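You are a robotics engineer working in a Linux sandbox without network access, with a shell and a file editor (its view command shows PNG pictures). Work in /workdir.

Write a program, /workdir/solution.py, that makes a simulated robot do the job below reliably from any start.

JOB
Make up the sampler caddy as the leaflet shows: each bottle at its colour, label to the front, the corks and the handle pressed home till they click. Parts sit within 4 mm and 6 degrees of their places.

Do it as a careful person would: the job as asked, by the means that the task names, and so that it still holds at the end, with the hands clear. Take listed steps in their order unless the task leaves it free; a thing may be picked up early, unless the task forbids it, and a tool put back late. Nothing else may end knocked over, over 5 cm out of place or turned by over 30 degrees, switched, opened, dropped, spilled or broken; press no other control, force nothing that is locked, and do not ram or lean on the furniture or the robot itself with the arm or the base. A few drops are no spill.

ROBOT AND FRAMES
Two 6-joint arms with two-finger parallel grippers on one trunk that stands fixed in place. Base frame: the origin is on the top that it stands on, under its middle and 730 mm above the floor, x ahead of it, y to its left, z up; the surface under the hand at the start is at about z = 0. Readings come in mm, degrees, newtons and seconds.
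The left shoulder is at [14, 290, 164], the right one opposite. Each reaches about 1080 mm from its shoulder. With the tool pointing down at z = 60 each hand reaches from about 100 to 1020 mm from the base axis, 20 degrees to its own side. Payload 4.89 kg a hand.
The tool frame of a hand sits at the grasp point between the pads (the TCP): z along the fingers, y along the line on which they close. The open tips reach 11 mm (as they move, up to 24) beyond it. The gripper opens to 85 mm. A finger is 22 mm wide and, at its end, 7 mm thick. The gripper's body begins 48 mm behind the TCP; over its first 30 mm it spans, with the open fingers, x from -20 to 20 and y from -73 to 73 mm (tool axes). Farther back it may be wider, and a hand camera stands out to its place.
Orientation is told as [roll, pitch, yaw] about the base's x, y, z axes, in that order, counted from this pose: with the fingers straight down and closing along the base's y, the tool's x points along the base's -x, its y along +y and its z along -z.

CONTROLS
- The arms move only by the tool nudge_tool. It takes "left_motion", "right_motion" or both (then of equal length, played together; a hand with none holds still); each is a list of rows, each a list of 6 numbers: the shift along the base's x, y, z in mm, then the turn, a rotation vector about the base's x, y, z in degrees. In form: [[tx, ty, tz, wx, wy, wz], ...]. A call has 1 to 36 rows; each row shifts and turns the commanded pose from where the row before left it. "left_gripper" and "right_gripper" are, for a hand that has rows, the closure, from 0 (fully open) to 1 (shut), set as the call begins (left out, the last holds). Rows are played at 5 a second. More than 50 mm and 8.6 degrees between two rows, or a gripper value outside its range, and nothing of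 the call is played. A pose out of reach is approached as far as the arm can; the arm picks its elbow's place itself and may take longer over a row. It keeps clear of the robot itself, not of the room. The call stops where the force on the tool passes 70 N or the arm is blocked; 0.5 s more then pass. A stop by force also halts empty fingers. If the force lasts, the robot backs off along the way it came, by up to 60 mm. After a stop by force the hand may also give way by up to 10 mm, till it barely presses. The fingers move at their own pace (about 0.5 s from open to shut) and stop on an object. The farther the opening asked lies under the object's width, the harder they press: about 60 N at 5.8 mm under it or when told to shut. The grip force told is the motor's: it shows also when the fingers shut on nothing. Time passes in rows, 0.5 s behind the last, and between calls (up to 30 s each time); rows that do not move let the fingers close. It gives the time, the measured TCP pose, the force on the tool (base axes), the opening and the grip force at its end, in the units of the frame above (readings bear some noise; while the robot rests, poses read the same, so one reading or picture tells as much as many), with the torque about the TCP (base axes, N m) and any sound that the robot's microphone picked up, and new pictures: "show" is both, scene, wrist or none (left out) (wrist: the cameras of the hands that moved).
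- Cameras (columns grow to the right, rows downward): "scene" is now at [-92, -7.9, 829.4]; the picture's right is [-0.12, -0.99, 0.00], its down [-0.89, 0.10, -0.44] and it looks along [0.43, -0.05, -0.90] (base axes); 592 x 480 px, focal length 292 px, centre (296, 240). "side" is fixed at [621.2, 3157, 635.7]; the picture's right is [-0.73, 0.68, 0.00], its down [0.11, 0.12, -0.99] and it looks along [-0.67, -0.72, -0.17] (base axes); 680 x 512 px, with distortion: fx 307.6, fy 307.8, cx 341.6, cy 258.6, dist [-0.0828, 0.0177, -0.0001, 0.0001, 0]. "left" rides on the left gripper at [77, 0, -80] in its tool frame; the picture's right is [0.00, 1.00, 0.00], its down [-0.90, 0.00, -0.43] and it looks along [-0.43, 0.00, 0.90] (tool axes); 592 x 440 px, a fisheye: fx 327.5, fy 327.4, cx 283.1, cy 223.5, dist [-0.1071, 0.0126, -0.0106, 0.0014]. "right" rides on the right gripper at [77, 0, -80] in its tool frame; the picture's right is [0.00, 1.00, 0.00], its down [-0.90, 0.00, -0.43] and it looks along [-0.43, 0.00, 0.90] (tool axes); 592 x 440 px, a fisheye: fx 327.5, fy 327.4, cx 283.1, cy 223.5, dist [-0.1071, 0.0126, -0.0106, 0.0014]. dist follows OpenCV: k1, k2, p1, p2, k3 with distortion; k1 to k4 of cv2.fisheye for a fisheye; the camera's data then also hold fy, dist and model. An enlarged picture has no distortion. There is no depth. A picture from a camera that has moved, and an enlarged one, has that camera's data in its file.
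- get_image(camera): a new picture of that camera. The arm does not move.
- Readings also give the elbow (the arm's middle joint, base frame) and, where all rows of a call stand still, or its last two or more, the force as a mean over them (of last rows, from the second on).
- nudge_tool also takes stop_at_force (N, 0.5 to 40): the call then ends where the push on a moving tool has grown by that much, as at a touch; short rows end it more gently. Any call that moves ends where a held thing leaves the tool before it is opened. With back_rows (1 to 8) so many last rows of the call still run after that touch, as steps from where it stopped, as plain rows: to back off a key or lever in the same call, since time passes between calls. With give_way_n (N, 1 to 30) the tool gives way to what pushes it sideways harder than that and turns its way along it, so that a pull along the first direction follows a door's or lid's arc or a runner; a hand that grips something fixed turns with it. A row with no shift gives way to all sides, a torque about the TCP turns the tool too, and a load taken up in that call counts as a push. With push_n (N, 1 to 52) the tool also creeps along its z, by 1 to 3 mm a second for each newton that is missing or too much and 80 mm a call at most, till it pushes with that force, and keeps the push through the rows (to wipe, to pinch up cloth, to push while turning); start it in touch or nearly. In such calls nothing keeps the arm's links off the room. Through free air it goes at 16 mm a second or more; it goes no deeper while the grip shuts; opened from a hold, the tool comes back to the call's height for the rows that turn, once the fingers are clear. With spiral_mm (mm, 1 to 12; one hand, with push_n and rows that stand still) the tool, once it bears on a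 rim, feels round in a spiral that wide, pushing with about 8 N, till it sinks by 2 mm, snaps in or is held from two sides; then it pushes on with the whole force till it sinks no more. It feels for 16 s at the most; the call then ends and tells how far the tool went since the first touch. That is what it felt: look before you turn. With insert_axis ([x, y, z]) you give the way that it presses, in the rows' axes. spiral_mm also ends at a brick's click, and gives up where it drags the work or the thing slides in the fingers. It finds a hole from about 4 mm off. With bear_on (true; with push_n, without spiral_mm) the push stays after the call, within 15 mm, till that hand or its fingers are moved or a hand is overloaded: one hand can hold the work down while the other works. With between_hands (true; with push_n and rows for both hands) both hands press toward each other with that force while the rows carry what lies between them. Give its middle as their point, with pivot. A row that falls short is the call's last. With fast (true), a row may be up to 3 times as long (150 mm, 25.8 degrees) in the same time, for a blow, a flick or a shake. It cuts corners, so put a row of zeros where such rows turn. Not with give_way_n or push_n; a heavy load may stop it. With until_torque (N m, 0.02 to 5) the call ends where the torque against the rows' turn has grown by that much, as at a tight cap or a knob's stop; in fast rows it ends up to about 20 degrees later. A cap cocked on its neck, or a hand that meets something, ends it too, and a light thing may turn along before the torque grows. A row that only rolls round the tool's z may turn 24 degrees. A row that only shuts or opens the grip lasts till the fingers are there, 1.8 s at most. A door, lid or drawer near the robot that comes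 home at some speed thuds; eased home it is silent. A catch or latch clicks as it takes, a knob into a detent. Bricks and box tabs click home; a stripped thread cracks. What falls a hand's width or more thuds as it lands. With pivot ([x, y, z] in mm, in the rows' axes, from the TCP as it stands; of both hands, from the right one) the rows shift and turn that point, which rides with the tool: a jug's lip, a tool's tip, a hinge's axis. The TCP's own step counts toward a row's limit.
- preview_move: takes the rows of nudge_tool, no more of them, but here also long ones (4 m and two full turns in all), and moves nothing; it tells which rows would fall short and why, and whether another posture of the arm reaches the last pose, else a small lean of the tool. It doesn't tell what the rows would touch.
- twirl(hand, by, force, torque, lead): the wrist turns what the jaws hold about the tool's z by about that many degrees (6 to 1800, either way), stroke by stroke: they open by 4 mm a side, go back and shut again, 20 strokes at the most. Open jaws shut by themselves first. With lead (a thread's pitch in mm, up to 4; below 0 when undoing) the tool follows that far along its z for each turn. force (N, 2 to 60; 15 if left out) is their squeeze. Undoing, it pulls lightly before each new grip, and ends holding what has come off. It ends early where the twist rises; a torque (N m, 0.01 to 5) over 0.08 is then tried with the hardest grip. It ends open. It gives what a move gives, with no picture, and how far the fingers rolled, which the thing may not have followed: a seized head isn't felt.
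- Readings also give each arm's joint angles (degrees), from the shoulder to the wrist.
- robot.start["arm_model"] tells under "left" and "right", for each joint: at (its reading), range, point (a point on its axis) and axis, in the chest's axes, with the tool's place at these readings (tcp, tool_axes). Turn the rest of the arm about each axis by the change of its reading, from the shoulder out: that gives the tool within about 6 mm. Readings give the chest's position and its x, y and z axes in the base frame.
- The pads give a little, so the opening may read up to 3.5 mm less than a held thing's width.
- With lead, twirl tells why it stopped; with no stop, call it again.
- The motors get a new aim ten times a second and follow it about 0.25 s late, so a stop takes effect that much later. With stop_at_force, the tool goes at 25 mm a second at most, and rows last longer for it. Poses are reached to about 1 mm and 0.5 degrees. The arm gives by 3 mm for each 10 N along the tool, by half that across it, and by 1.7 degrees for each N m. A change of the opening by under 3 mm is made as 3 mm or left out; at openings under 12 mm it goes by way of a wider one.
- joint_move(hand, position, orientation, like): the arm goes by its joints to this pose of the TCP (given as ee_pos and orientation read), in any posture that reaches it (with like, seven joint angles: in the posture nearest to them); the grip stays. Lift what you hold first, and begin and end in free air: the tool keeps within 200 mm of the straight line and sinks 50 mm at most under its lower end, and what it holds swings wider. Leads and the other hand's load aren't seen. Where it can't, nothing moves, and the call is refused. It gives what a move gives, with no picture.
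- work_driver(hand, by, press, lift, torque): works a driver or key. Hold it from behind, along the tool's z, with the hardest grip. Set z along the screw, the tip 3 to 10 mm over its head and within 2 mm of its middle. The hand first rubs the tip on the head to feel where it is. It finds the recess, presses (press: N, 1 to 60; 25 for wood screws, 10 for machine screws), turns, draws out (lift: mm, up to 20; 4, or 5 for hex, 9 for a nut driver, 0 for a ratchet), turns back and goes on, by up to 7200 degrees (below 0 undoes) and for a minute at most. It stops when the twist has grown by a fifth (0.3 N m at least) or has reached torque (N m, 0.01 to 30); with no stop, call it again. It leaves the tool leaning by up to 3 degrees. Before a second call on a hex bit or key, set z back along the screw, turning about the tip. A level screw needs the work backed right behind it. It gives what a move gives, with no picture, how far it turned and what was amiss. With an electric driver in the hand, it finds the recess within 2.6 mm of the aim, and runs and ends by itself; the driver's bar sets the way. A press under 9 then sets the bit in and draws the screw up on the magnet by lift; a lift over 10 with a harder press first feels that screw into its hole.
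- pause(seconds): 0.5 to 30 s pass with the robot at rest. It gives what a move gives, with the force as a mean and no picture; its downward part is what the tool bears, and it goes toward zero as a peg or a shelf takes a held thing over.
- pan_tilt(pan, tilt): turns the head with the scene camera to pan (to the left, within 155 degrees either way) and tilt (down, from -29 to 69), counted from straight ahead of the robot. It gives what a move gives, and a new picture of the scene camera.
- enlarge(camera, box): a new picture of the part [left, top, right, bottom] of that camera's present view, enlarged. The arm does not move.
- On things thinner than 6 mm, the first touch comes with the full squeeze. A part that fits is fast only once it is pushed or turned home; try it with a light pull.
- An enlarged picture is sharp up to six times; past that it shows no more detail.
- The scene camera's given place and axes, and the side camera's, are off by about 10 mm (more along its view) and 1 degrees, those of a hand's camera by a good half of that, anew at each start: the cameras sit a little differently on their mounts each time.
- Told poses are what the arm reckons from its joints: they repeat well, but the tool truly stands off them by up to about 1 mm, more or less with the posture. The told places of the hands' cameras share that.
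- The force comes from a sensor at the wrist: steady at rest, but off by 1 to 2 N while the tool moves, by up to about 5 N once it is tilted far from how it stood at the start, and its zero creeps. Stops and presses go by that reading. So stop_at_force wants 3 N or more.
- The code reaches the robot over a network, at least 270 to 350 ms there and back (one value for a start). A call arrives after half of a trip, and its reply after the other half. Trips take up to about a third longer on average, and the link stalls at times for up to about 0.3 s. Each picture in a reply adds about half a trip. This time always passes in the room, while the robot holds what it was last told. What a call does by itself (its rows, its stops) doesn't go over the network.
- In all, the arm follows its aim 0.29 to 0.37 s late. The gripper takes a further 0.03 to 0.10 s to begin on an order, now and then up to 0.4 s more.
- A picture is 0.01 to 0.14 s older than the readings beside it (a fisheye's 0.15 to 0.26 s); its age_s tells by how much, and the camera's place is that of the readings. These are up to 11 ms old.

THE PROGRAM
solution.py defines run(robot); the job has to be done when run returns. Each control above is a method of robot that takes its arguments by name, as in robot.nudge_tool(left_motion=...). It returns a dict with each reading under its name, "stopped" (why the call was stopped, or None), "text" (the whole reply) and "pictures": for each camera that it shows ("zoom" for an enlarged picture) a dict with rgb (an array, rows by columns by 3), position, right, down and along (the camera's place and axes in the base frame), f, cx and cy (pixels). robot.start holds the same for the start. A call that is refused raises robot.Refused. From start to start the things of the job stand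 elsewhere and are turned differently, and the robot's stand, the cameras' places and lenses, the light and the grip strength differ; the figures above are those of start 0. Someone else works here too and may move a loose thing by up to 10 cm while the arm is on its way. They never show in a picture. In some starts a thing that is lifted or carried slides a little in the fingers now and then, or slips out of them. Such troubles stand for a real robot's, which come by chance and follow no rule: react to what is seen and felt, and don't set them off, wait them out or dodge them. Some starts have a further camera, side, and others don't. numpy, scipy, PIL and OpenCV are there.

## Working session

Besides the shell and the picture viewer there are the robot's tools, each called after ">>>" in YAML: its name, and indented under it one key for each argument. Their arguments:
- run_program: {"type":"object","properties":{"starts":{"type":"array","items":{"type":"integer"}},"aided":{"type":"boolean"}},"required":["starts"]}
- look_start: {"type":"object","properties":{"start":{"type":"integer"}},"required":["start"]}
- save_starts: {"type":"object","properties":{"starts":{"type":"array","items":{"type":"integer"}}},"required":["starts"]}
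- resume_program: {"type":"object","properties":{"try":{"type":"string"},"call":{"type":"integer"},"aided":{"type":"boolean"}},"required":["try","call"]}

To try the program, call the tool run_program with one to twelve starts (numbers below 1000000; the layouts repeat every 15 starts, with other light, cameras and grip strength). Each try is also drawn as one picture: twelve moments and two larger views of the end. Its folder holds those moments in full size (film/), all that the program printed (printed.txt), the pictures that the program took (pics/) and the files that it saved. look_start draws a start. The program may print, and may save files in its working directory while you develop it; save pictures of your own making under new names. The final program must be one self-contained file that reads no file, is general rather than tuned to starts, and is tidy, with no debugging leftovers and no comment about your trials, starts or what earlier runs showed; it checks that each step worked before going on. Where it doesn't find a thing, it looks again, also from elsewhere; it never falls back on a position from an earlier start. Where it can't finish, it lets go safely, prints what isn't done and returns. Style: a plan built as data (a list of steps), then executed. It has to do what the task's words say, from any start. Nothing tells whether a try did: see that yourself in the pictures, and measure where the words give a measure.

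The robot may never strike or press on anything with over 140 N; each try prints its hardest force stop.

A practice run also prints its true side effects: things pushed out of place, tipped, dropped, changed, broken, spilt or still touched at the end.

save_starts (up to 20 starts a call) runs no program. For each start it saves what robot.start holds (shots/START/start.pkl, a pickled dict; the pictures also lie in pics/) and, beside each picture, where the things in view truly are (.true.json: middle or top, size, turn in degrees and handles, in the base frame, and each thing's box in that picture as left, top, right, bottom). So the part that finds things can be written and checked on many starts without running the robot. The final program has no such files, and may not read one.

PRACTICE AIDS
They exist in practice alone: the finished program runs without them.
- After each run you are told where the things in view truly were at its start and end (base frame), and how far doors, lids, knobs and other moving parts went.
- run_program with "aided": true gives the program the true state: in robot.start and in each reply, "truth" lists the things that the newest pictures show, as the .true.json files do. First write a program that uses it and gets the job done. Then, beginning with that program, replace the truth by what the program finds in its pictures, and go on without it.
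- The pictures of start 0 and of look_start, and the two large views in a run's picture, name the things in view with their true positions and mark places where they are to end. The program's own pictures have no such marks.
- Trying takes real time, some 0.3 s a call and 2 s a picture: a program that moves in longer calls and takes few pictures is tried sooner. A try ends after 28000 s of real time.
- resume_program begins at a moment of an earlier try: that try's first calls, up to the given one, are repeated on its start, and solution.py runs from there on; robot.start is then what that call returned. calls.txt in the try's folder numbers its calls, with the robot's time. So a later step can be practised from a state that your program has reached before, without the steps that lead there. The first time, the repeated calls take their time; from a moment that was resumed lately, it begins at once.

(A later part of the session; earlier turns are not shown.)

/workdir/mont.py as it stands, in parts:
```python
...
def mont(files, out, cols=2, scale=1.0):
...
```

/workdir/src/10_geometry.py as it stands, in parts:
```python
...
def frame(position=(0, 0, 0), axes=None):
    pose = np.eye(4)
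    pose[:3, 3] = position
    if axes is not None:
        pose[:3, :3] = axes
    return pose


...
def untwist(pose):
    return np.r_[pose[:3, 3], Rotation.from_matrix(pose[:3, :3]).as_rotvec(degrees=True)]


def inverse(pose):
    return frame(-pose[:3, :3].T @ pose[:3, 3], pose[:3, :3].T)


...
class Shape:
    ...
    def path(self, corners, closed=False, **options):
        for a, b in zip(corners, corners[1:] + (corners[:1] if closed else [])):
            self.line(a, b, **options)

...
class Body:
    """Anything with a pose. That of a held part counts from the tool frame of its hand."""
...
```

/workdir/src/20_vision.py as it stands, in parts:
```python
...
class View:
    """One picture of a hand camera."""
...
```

```bash
cd /workdir && cat mont.py && python3 -c "
from dev import *
log=pickle.load(open('runs/005_start0/log.pkl','rb'))
for i,l in enumerate(log): print(i,l['hand'],l['tag'],l['p'],round(l['pic']['f']))
ims=[cv2.cvtColor(log[i]['pic']['rgb'],cv2.COLOR_RGB2BGR) for i in (0,1,4,7,12,13)]
mont(ims,'tmp/a.png',3)
log=pickle.load(open('runs/009_start0/log.pkl','rb'))
ims=[cv2.cvtColor(log[i]['pic']['rgb'],cv2.COLOR_RGB2BGR) for i in (0,1,2,5,6,18)]
mont(ims,'tmp/b.png',3)
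"
```

```text
import sys, cv2, numpy as np
def mont(files, out, cols=2, scale=1.0):
    ims=[cv2.imread(f) if isinstance(f,str) else f for f in files]
    ims=[cv2.resize(i,None,fx=scale,fy=scale,interpolation=cv2.INTER_AREA if scale<1 else cv2.INTER_CUBIC) for i in ims]
    h=max(i.shape[0] for i in ims); w=max(i.shape[1] for i in ims)
    rows=(len(ims)+cols-1)//cols
    M=np.zeros((rows*h,cols*w,3),np.uint8)
    for k,i in enumerate(ims):
        r,c=divmod(k,cols); M[r*h:r*h+i.shape[0],c*w:c*w+i.shape[1]]=i
    cv2.imwrite(out,M)
if __name__=='__main__':
    mont(sys.argv[4:],sys.argv[1],int(sys.argv[2]),float(sys.argv[3]))
0 left bottle [264.4 179.9 223.6] 974
1 left bottle [264.4 179.9 223.6] 1943
2 left bottle [264.4 179.9 223.6] 980
3 left bottle [369.8 180.8 247.2] 987
4 left bottle [369.8 180.8 247.2] 1880
5 left bottle [369.8 180.8 247.2] 987
6 left bottle [332.  210.6 244.8] 1046
7 left bottle [332.  210.6 244.8] 2005
8 left bottle [332.  210.6 244.8] 917
9 left bottle [380.  197.4 244.8] 1021
10 left bottle [380.  197.4 244.8] 1946
11 left bottle [380.  197.4 244.8] 936
12 left cork [210.3 153.4 119.3] 1940
13 left cork [247.7 145.7 125.5] 1937
14 left caddy [ 323.5 -125.6  219.1] 564
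15 left caddy [389.9 -96.3 219.8] 561
16 left caddy [ 362.8 -118.1  223.4] 563
17 left caddy [ 365.9 -113.7  250. ] 620
18 right caddy [ 324.  -125.2  219. ] 562
19 right caddy [ 324.  -125.2  219. ] 1338
20 right caddy [ 324.  -125.2  219. ] 1338
21 right caddy [390.2 -95.6 220.9] 565
22 right caddy [390.2 -95.6 220.9] 1340
23 right caddy [390.2 -95.6 220.9] 1342
24 right caddy [ 363.2 -118.8  223.4] 564
25 right caddy [ 363.2 -118.8  223.4] 1225
26 right caddy [ 363.2 -118.8  223.4] 1450
27 right caddy [ 355.4 -100.2  222.7] 562
28 right caddy [ 355.4 -100.2  222.7] 1436
29 right caddy [ 355.4 -100.2  222.7] 1233
30 right caddy [ 365.3 -101.4  223. ] 562
31 right caddy [ 365.3 -101.4  223. ] 1372
32 right caddy [ 365.3 -101.4  223. ] 1268
33 right div [ 238.  -384.2  188.5] 674
34 right div [ 238.  -384.2  188.5] 1750
35 right yoke [ 238.  -384.2  188.5] 581
36 right div [ 238.  -405.9  247.9] 823
37 right div [ 238.  -405.9  247.9] 2208
38 right yoke [ 238.  -405.9  247.9] 714
39 right div [ 223.4 -360.4  185.8] 673
40 right div [ 223.4 -360.4  185.8] 1604
41 right yoke [ 223.4 -360.4  185.8] 579
42 right handle [ 328.2 -392.3  209.5] 562
43 right handle [ 328.2 -392.3  209.5] 1896
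44 right handle [ 425.4 -385.8  228.5] 564
45 right handle [ 425.4 -385.8  228.5] 1940
46 right handle [ 388.1 -426.3  224.4] 562
47 right handle [ 388.1 -426.3  224.4] 2208
```

View /workdir/tmp/a.png

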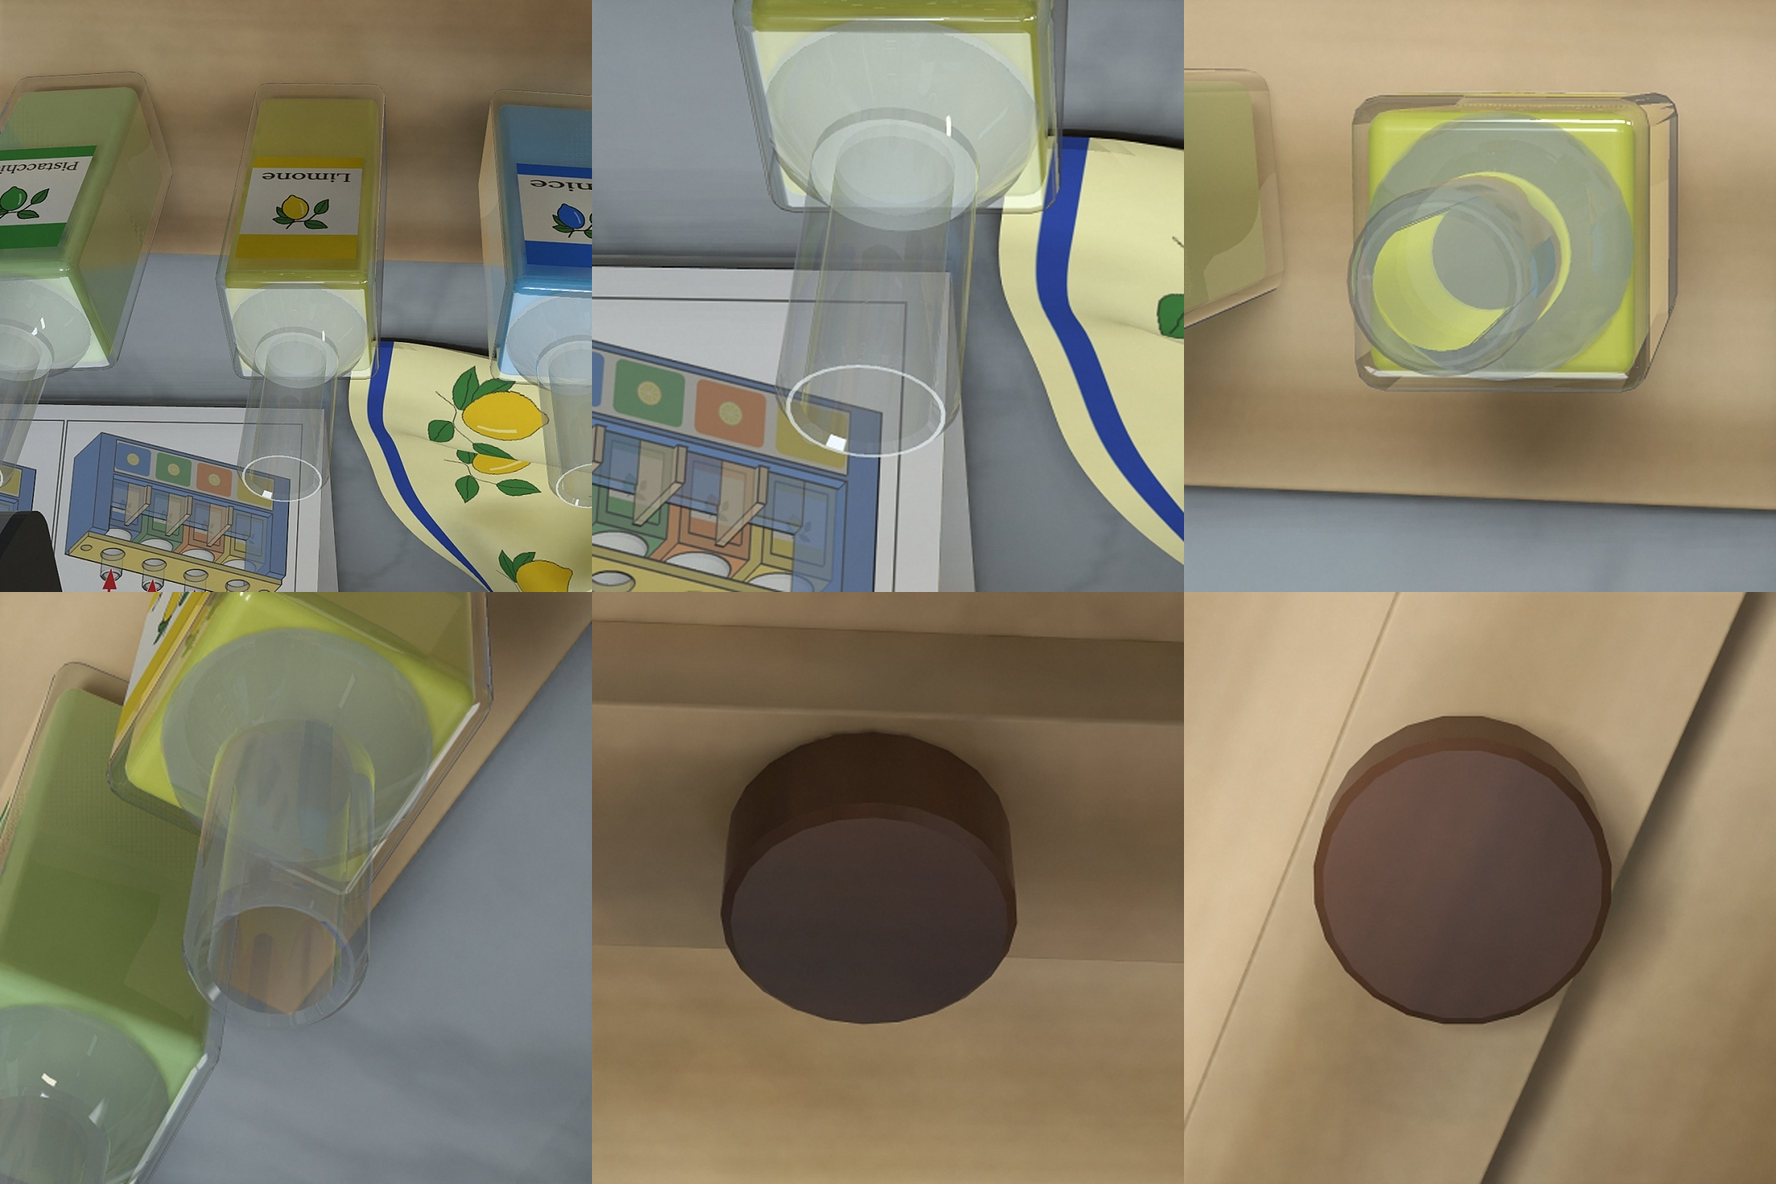

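View /workdir/tmp/b.png

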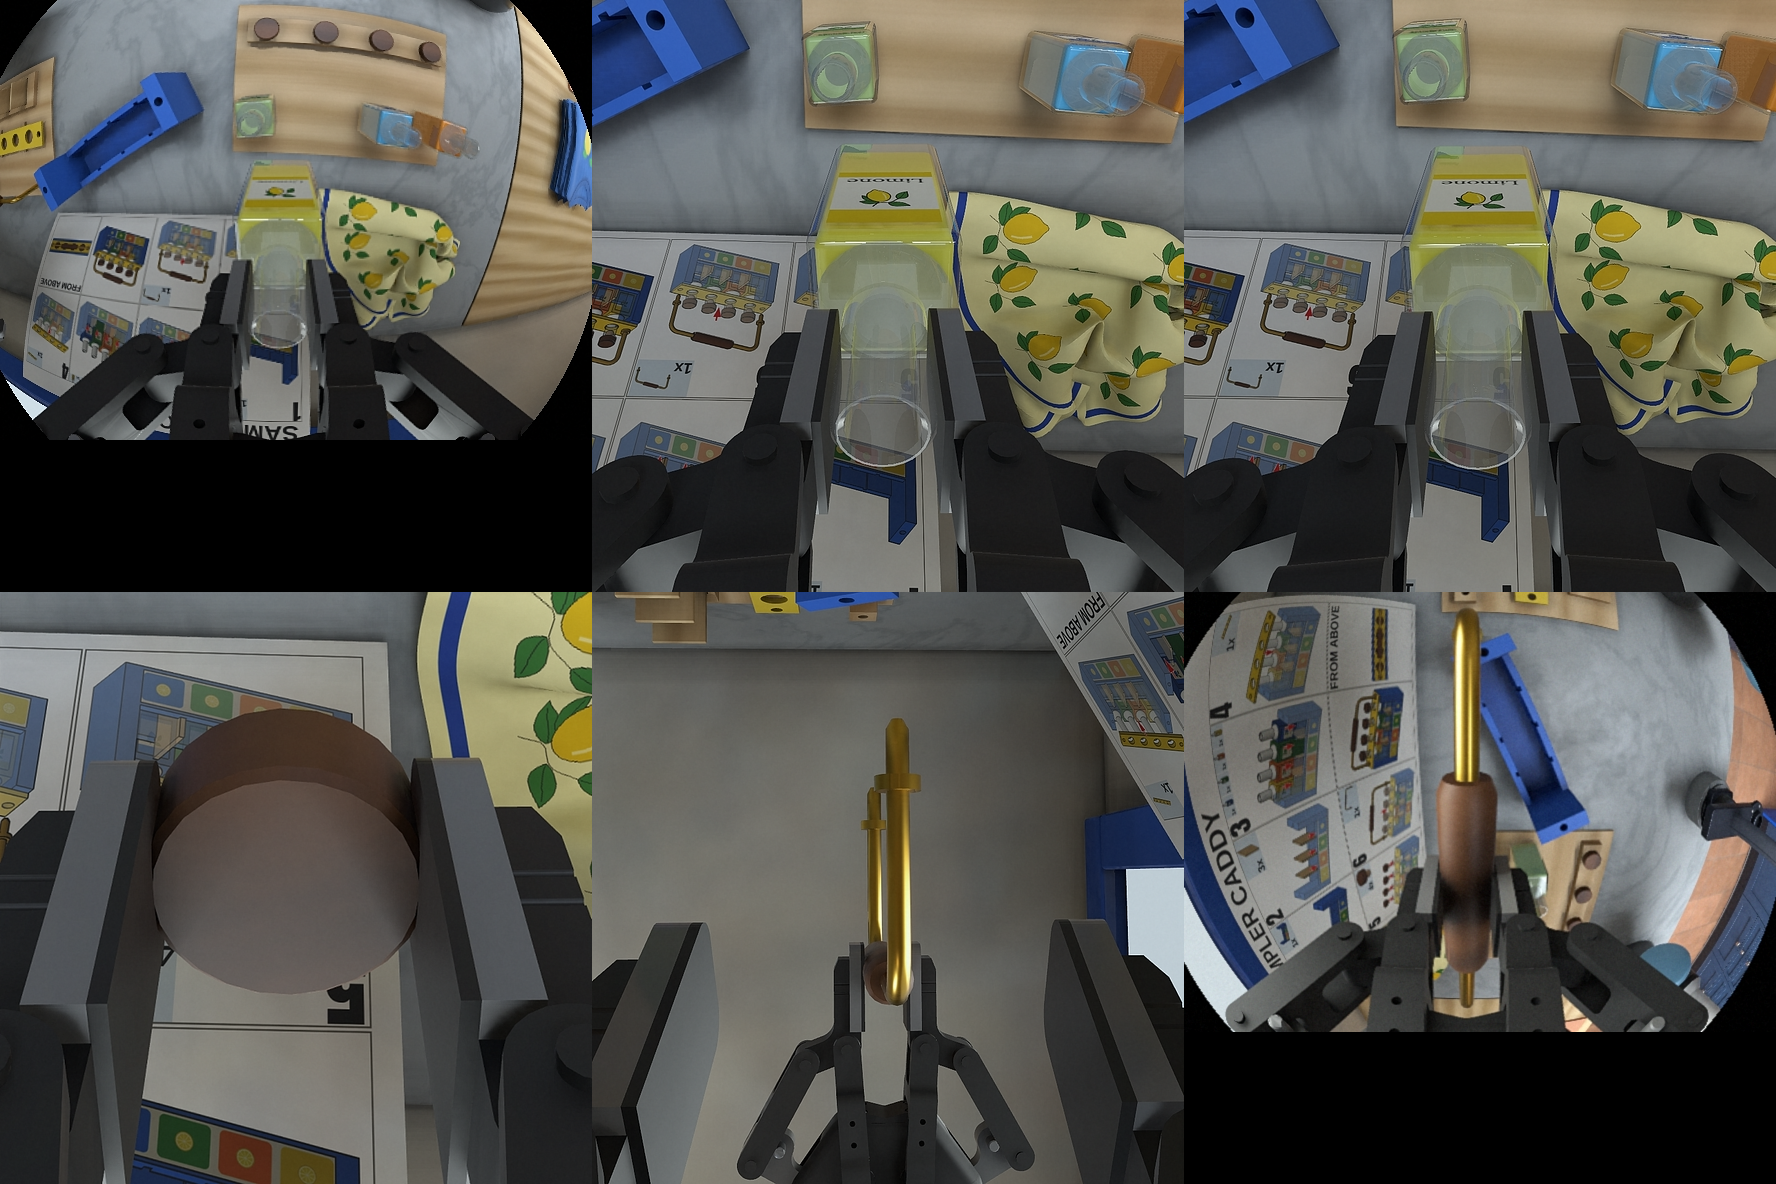

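```bash
cd /workdir && cat > tmp/lay.py <<'E'
import pickle,json,glob,numpy as np,cv2,sys
sys.path.insert(0,'/workdir')
from mont import mont
T={}
for s in range(15):
    st=pickle.load(open(f'shots/{s}/start.pkl','rb')); th={}
    for f in glob.glob(f'shots/{s}/pics/*.true.json'):
        for t in json.load(open(f))['things']: th[(t['name'],tuple(t['centre']))]=t
    T[s]=list(th.values())
    g=lambda n:[(int(t['centre'][0]),int(t['centre'][1]),int(t.get('yaw',0))) for t in T[s] if n in t['name']]
    print(s,'L',st['left_ee_pos'],'R',st['right_ee_pos'],st['right_joint angles'][:2],'caddy',g('sampler caddy'),'yoke',g('yoke'),'handle',g('handle'))
    print('    div',g('divider'),'cork',[c[:2] for c in g('cork')],'bot',g('bottle'))
pickle.dump(T,open('tmp/truth.pkl','wb'))
ims=[]
for s in (1,2,5,14):
    im=cv2.imread(f'shots/{s}/pics/000_scene.png'); print(im.shape); h,w=im.shape[:2]; ims.append(im)
for s in (0,3):
    for f in glob.glob(f'shots/{s}/pics/000_side.png'): ims.append(cv2.imread(f))
mont(ims,'tmp/a.png',3)
E
python3 tmp/lay.py
```

```text
0 L [551.4, 103.3, 291.5] R [600.7, -422.5, 372.5] [-14.6, 4.4] caddy [(359, -109, -66)] yoke [(326, -388, -93)] handle [(408, -392, -93)]
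    div [(246, -324, -93), (243, -384, -93), (240, -444, -93)] cork [(245, 154), (252, 289), (241, 86), (248, 222)] bot [(350, 147, -91), (357, 289, -99), (346, 75, -87), (353, 218, -95)]
1 L [546.5, 432.1, 301.0] R [653.5, -281.3, 300.4] [0.5, 14.2] caddy [(375, -27, -50)] yoke [(375, -292, -87)] handle [(457, -288, -87)]
    div [(290, -236, -87), (293, -296, -87), (296, -356, -87)] cork [(239, 249), (248, 385), (235, 181), (244, 317)] bot [(344, 241, -92), (366, 391, -15), (339, 170, -88), (349, 312, -96)]
2 L [539.3, 154.9, 307.6] R [522.8, -203.4, 350.2] [9.9, 0.1] caddy [(320, -89, 58)] yoke [(313, -388, -96)] handle [(394, -396, -96)]
    div [(236, -319, -96), (230, -379, -96), (224, -439, -96)] cork [(275, 183), (264, 319), (281, 115), (270, 251)] bot [(380, 190, -83), (369, 332, -91), (401, 102, 38), (386, 251, 92)]
3 L [517.7, 216.7, 373.7] R [635.5, -282.5, 319.6] [0.3, 11.5] caddy [(360, -31, -95)] yoke [(406, -328, -76), (399, -330, -76)] handle [(486, -308, -76)]
    div [(311, -291, -76), (326, -349, -76), (341, -407, -76)] cork [(171, 195), (153, 330), (180, 128), (162, 263)] bot [(276, 207, -80), (257, 349, -88), (285, 137, -76), (266, 278, -84)]
4 L [623.9, 383.1, 332.8] R [531.1, -180.6, 284.3] [12.2, 3.3] caddy [(331, -24, -136)] yoke [(329, -322, -95)] handle [(411, -329, -95)]
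    div [(252, -255, -95), (247, -315, -95), (241, -374, -95)] cork [(269, 247), (285, 382), (261, 179), (277, 314)] bot [(373, 233, -95), (390, 375, -103), (365, 162, -91), (381, 304, -99)]
5 L [559.8, 294.4, 307.0] R [544.5, -136.1, 303.0] [16.6, 7.5] caddy [(338, -62, -22)] yoke [(282, -296, -102)] handle [(363, -312, -102)]
    div [(213, -220, -102), (201, -279, -102), (189, -338, -102)] cork [(285, 277), (331, 406), (263, 213), (308, 341)] bot [(374, 243, -32), (432, 375, -115), (360, 173, -103), (408, 308, -111)]
6 L [444.6, 166.7, 309.7] R [562.3, -292.5, 356.9] [-0.8, 1.2] caddy [(287, -57, 135)] yoke [(332, -349, -75)] handle [(412, -329, -75)]
    div [(237, -312, -75), (252, -370, -75), (267, -428, -75)] cork [(89, 144), (54, 276), (106, 78), (71, 210)] bot [(191, 169, -73), (169, 322, 106), (224, 110, -73), (172, 238, -77)]
7 L [485.5, 280.2, 304.4] R [462.7, -106.8, 363.2] [22.6, 0.1] caddy [(302, -22, 13)] yoke [(294, -365, -89)] handle [(376, -364, -89)]
    div [(209, -307, -89), (211, -367, -89), (212, -427, -89)] cork [(172, 204), (184, 339), (165, 136), (178, 272)] bot [(262, 189, 60), (289, 335, -101), (269, 121, -89), (283, 264, -97)]
8 L [453.1, 140.3, 351.0] R [634.1, -300.7, 327.6] [-1.5, 10.7] caddy [(284, -93, 167)] yoke [(328, -351, -77)] handle [(408, -333, -77)]
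    div [(234, -311, -77), (247, -370, -77), (260, -428, -77)] cork [(111, 150), (92, 284), (120, 82), (101, 217)] bot [(215, 163, -80), (195, 304, -88), (225, 92, -76), (185, 233, -56)]
9 L [473.4, 300.8, 358.0] R [526.3, -195.1, 354.6] [10.9, 1.2] caddy [(324, -29, -179)] yoke [(391, -316, -82)] handle [(473, -305, -82)]
    div [(301, -268, -82), (309, -328, -82), (318, -387, -82)] cork [(193, 194), (155, 325), (212, 129), (174, 260)] bot [(294, 222, -72), (254, 359, -80), (296, 159, 157), (274, 291, -76)]
10 L [601.3, 262.9, 277.5] R [653.0, -282.0, 278.0] [0.4, 14.5] caddy [(369, -74, -166)] yoke [(395, -362, -85)] handle [(476, -354, -85)]
    div [(306, -310, -85), (312, -369, -85), (317, -429, -85)] cork [(228, 185), (246, 320), (220, 117), (237, 252)] bot [(332, 170, -95), (350, 311, -103), (323, 99, -91), (341, 240, -99)]
11 L [493.0, 332.1, 279.4] R [653.1, -281.8, 279.1] [0.4, 14.4] caddy [(353, -17, -85)] yoke [(376, -282, -82)] handle [(457, -271, -82)]
    div [(286, -234, -82), (294, -293, -82), (302, -353, -82)] cork [(220, 258), (203, 393), (228, 190), (212, 325)] bot [(310, 268, -8), (307, 411, -89), (315, 196, 0), (316, 340, -85)]
12 L [425.3, 366.3, 362.2] R [653.7, -282.6, 272.2] [0.3, 14.6] caddy [(345, -12, -6)] yoke [(386, -247, -77), (378, -249, -77)] handle [(466, -229, -77)]
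    div [(292, -206, -77), (305, -265, -77), (318, -323, -77)] cork [(198, 282), (184, 417), (205, 215), (191, 350)] bot [(303, 291, -82), (288, 433, -90), (310, 220, -78), (295, 362, -86)]
13 L [468.2, 309.1, 282.8] R [653.3, -282.1, 283.4] [0.4, 14.4] caddy [(341, -61, -163)] yoke [(392, -256, -83)] handle [(473, -246, -83)]
    div [(302, -207, -83), (310, -266, -83), (317, -326, -83)] cork [(214, 281), (194, 415), (223, 213), (204, 348)] bot [(318, 294, -80), (298, 435, -88), (328, 223, -76), (308, 365, -84), (268, 323, -82)]
14 L [539.6, 297.1, 341.3] R [513.3, -281.4, 272.1] [0.5, -4.1] caddy [(334, -88, -165)] yoke [(314, -344, -92)] handle [(396, -347, -92)]
    div [(233, -281, -92), (231, -341, -92), (229, -401, -92)] cork [(232, 209), (245, 345), (226, 142), (239, 277)] bot [(337, 198, -93), (350, 340, -101), (330, 108, -117), (343, 269, -97)]
(480, 592, 3)
(480, 592, 3)
(480, 592, 3)
(480, 592, 3)
```

View /workdir/tmp/a.png

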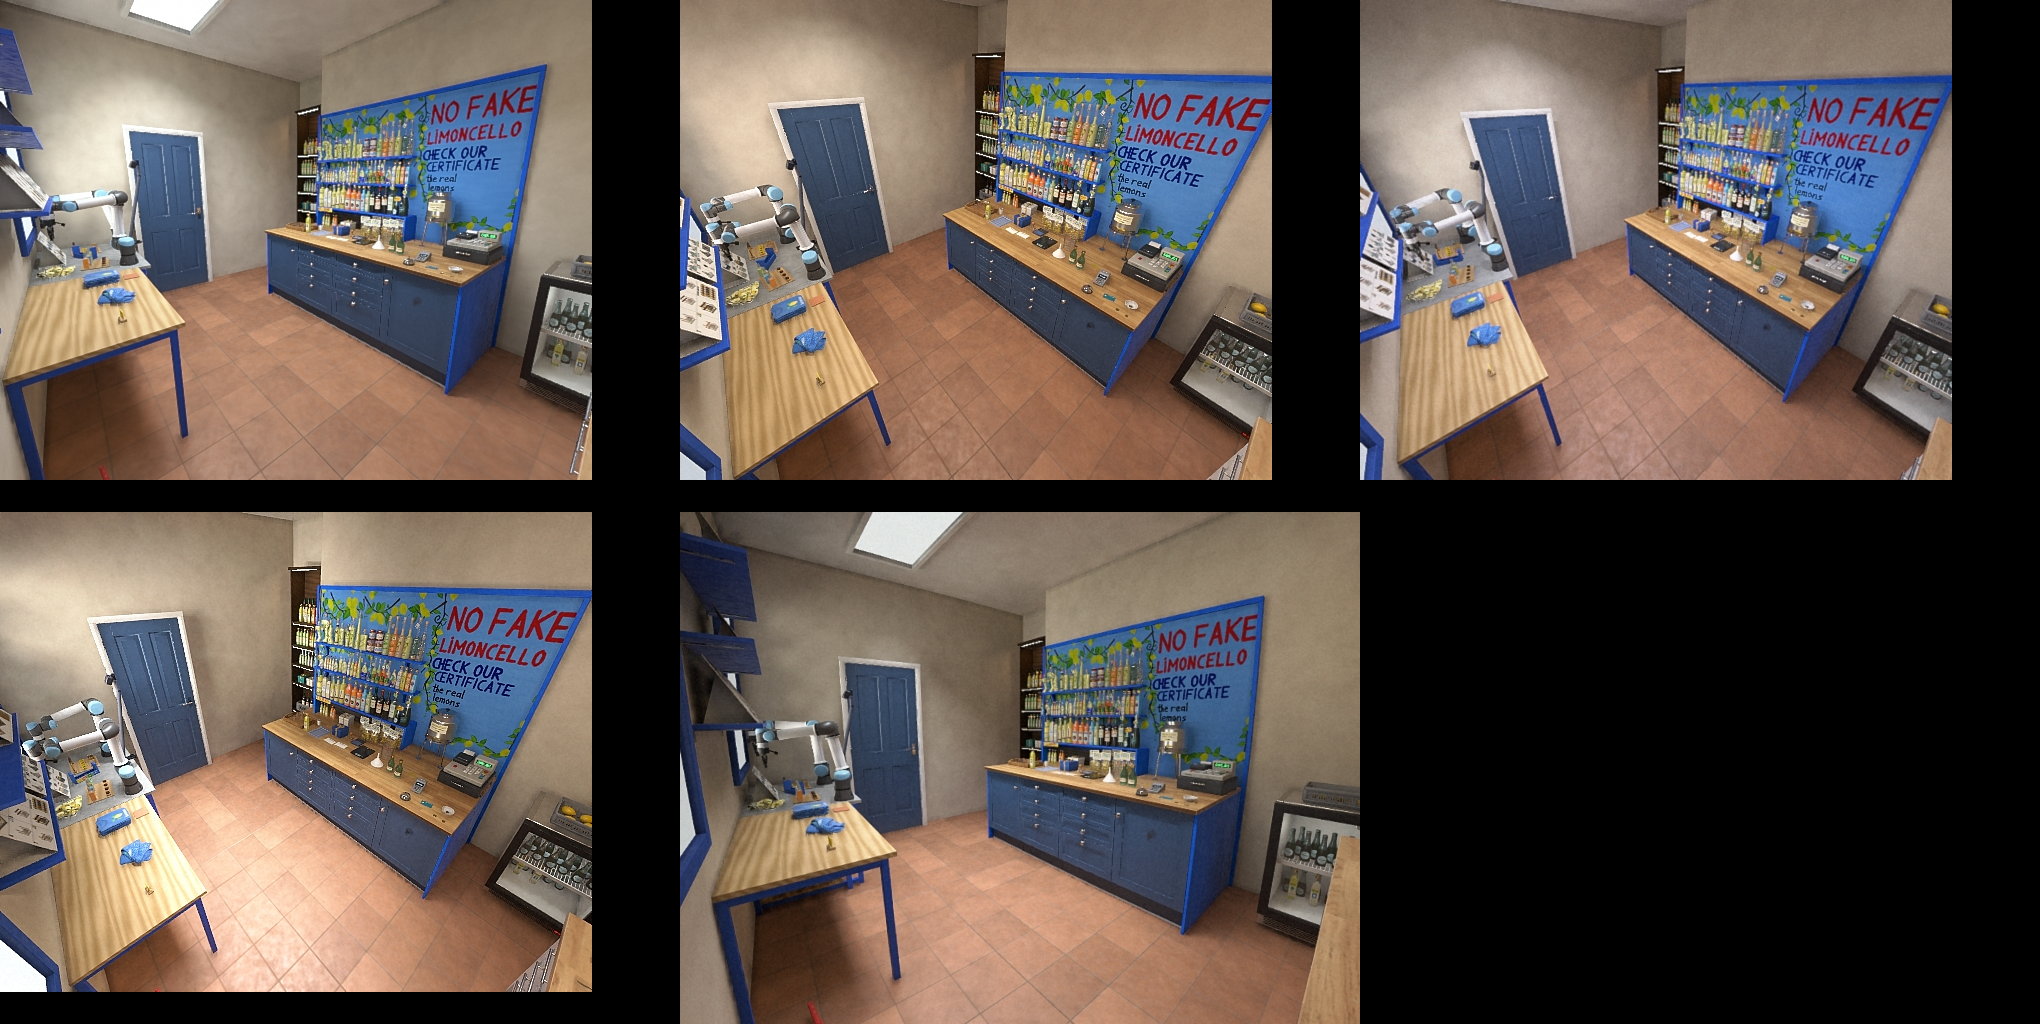

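```bash
cd /workdir && python3 -c "
from dev import *
log=pickle.load(open('runs/005_start0/log.pkl','rb'))
for l in log[:6]+log[18:21]:
    p=l['pic']; print({k:v for k,v in p.items() if k!='rgb'},p['rgb'].shape)
    v=View(p,Body(),85); print('   ',untwist(inverse(frame(l['p'],l['R']))@v.tool))
for s in range(15):
    st=pickle.load(open(f'shots/{s}/start.pkl','rb'))
    for h in ('left','right'):
        p=st['pictures'][h]; v=View(p,Body(),85)
        T=frame(st[h+'_ee_pos'],Rotation.from_euler('xyz',st[h+'_orientation'],degrees=True).as_matrix()@np.diag([-1,1,-1.]))
        print(s,h,untwist(inverse(T)@v.tool),p['f'],p['cx'],p['cy'],p['rgb'].shape,p.get('model'))
"; cat runs/009_start0/calls.txt | head -20; ls runs/009_start0; grep -h -i "sound\|click" runs/*/printed.txt | head
```

```text
{'position': array([164.2, 180.5, 272.9]), 'right': array([-0.,  1., -0.]), 'down': array([0.7 , 0.  , 0.72]), 'along': array([ 0.72, -0.  , -0.7 ]), 'f': 973.6, 'cx': 435.9, 'cy': 333.4, 'age_s': 0.227} (592, 592, 3)
    [-0.14  0.55 -1.01 -0.01 -0.01  0.07]
{'position': array([164.2, 180.5, 272.9]), 'right': array([-0.,  1., -0.]), 'down': array([0.7 , 0.  , 0.72]), 'along': array([ 0.72, -0.  , -0.7 ]), 'f': 1942.9, 'cx': 580.5, 'cy': 120.9, 'age_s': 0.235} (592, 592, 3)
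    [-0.13  0.55 -1.01 -0.01 -0.    0.07]
{'position': array([164.3, 180.5, 272.9]), 'right': array([-0.,  1., -0.]), 'down': array([0.7 , 0.  , 0.72]), 'along': array([ 0.72, -0.  , -0.7 ]), 'f': 980.1, 'cx': 135.1, 'cy': 322.9, 'age_s': 0.229} (592, 592, 3)
    [-0.22  0.56 -0.97 -0.01 -0.    0.07]
{'position': array([326.1, 182. , 350. ]), 'right': array([ 0.  ,  1.  , -0.01]), 'down': array([ 1.  , -0.  ,  0.09]), 'along': array([ 0.09, -0.01, -1.  ]), 'f': 987.4, 'cx': 435.7, 'cy': 294.0, 'age_s': 0.25} (592, 592, 3)
    [-0.18  0.61 -1.1   0.    0.02  0.  ]
{'position': array([326.1, 182. , 350. ]), 'right': array([ 0.  ,  1.  , -0.01]), 'down': array([ 1.  , -0.  ,  0.09]), 'along': array([ 0.09, -0.01, -1.  ]), 'f': 1879.5, 'cx': 580.9, 'cy': 261.8, 'age_s': 0.221} (592, 592, 3)
    [-0.18  0.61 -1.1   0.    0.02  0.  ]
{'position': array([326.1, 182. , 350. ]), 'right': array([ 0.  ,  1.  , -0.01]), 'down': array([ 1.  , -0.  ,  0.09]), 'along': array([ 0.09, -0.01, -1.  ]), 'f': 987.4, 'cx': 136.6, 'cy': 281.3, 'age_s': 0.249} (592, 592, 3)
    [-0.18  0.61 -1.1   0.01  0.02  0.  ]
{'position': array([ 254.7, -156.7,  299.1]), 'right': array([-0.41,  0.91,  0.  ]), 'down': array([0.83, 0.37, 0.43]), 'along': array([ 0.39,  0.18, -0.9 ]), 'f': 561.5, 'cx': 296.1, 'cy': 298.3, 'age_s': 0.193} (592, 592, 3)
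    [-0.94 -0.45 -0.16 -0.05 -0.05  0.05]
{'position': array([ 254.7, -156.7,  299.2]), 'right': array([-0.41,  0.91,  0.  ]), 'down': array([0.83, 0.37, 0.43]), 'along': array([ 0.39,  0.18, -0.9 ]), 'f': 1338.5, 'cx': 670.1, 'cy': 300.6, 'age_s': 0.191} (592, 592, 3)
    [-0.94 -0.45 -0.26 -0.05 -0.05  0.05]
{'position': array([ 254.7, -156.7,  299.2]), 'right': array([-0.41,  0.91,  0.  ]), 'down': array([0.83, 0.37, 0.43]), 'along': array([ 0.39,  0.18, -0.9 ]), 'f': 1338.5, 'cx': -77.3, 'cy': 300.6, 'age_s': 0.189} (592, 592, 3)
    [-0.94 -0.44 -0.26 -0.06 -0.04  0.05]
0 left [-0.31  0.87 -1.01  0.01 -0.01  0.01] 327.5 283.1 223.5 (440, 592, 3) fisheye
0 right [-1.18 -0.39 -0.08 -0.01 -0.06  0.05] 327.5 283.1 223.5 (440, 592, 3) fisheye
1 left [-0.07  0.97 -0.87 -0.04 -0.05  0.  ] 327.5 283.1 223.5 (440, 592, 3) fisheye
1 right [-1.01 -0.48 -0.31 -0.03  0.02  0.04] 327.5 283.1 223.5 (440, 592, 3) fisheye
2 left [-0.21  1.03 -1.21  0.05 -0.01 -0.07] 327.5 283.1 223.5 (440, 592, 3) fisheye
2 right [-1.06 -0.21 -0.05  0.01 -0.04 -0.1 ] 327.5 283.1 223.5 (440, 592, 3) fisheye
3 left [-0.25  0.86 -1.35 -0.04  0.04 -0.08] 327.5 283.1 223.5 (440, 592, 3) fisheye
3 right [-1.16 -0.21 -0.15 -0.08  0.06 -0.06] 327.5 283.1 223.5 (440, 592, 3) fisheye
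4 left [-0.2   0.86 -1.1   0.02 -0.    0.01] 327.5 283.1 223.5 (440, 592, 3) fisheye
4 right [-1.21 -0.47 -0.21  0.02 -0.01  0.02] 327.5 283.1 223.5 (440, 592, 3) fisheye
5 left [-0.58  1.   -1.26 -0.03 -0.1  -0.08] 327.5 283.1 223.5 (440, 592, 3) fisheye
5 right [-0.96 -0.01 -0.16 -0.   -0.12 -0.06] 327.5 283.1 223.5 (440, 592, 3) fisheye
6 left [-0.24  0.9  -0.94  0.01 -0.03 -0.16] 327.5 283.1 223.5 (440, 592, 3) fisheye
6 right [-0.95 -0.29 -0.05 -0.01 -0.06 -0.14] 327.5 283.1 223.5 (440, 592, 3) fisheye
7 left [-0.18  0.94 -0.97 -0.   -0.1   0.02] 327.5 283.1 223.5 (440, 592, 3) fisheye
7 right [-0.98 -0.44 -0.48 -0.02 -0.06 -0.02] 327.5 283.1 223.5 (440, 592, 3) fisheye
8 left [-0.31  0.63 -1.1   0.08 -0.08 -0.03] 327.5 283.1 223.5 (440, 592, 3) fisheye
8 right [-1.35 -0.2  -0.25  0.08 -0.11 -0.13] 327.5 283.1 223.5 (440, 592, 3) fisheye
9 left [-0.42  0.62 -1.03  0.03  0.06  0.02] 327.5 283.1 223.5 (440, 592, 3) fisheye
9 right [-0.99 -0.27  0.12 -0.02  0.04  0.03] 327.5 283.1 223.5 (440, 592, 3) fisheye
10 left [-0.15  1.02 -1.06 -0.02  0.01 -0.06] 327.5 283.1 223.5 (440, 592, 3) fisheye
10 right [-0.74 -0.29 -0.04 -0.03  0.04 -0.06] 327.5 283.1 223.5 (440, 592, 3) fisheye
11 left [-0.01  0.88 -1.1   0.01 -0.08  0.08] 327.5 283.1 223.5 (440, 592, 3) fisheye
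11 right [-0.97 -0.18 -0.27  0.01 -0.15  0.07] 327.5 283.1 223.5 (440, 592, 3) fisheye
12 left [-0.25  0.55 -1.15 -0.03 -0.03  0.07] 327.5 283.1 223.5 (440, 592, 3) fisheye
12 right [-1.04 -0.24 -0.04 -0.05 -0.    0.08] 327.5 283.1 223.5 (440, 592, 3) fisheye
13 left [-0.2   0.68 -1.    0.02 -0.    0.07] 327.5 283.1 223.5 (440, 592, 3) fisheye
13 right [-1.23 -0.27  0.27  0.02 -0.02  0.03] 327.5 283.1 223.5 (440, 592, 3) fisheye
14 left [-0.01  0.9  -1.22  0.01 -0.04 -0.04] 327.5 283.1 223.5 (440, 592, 3) fisheye
14 right [-4.26 -0.51  6.64 -0.04 -0.05 -0.01] 327.5 283.1 223.5 (440, 592, 3) fisheye
1 3.0 s nudge_tool
2 6.1 s nudge_tool
3 8.9 s nudge_tool
4 11.7 s nudge_tool
5 13.7 s nudge_tool
6 16.7 s nudge_tool
7 19.5 s nudge_tool
8 22.0 s nudge_tool
9 26.7 s nudge_tool
10 28.2 s pause
11 29.6 s pause
12 30.0 s get_image
13 30.6 s enlarge
14 32.7 s nudge_tool
15 34.1 s pause
16 34.5 s enlarge
17 35.1 s enlarge
18 35.6 s enlarge
19 40.2 s nudge_tool
20 41.6 s pause
calls.txt
film
film.png
log.pkl
pics
printed.txt
solution.py
```

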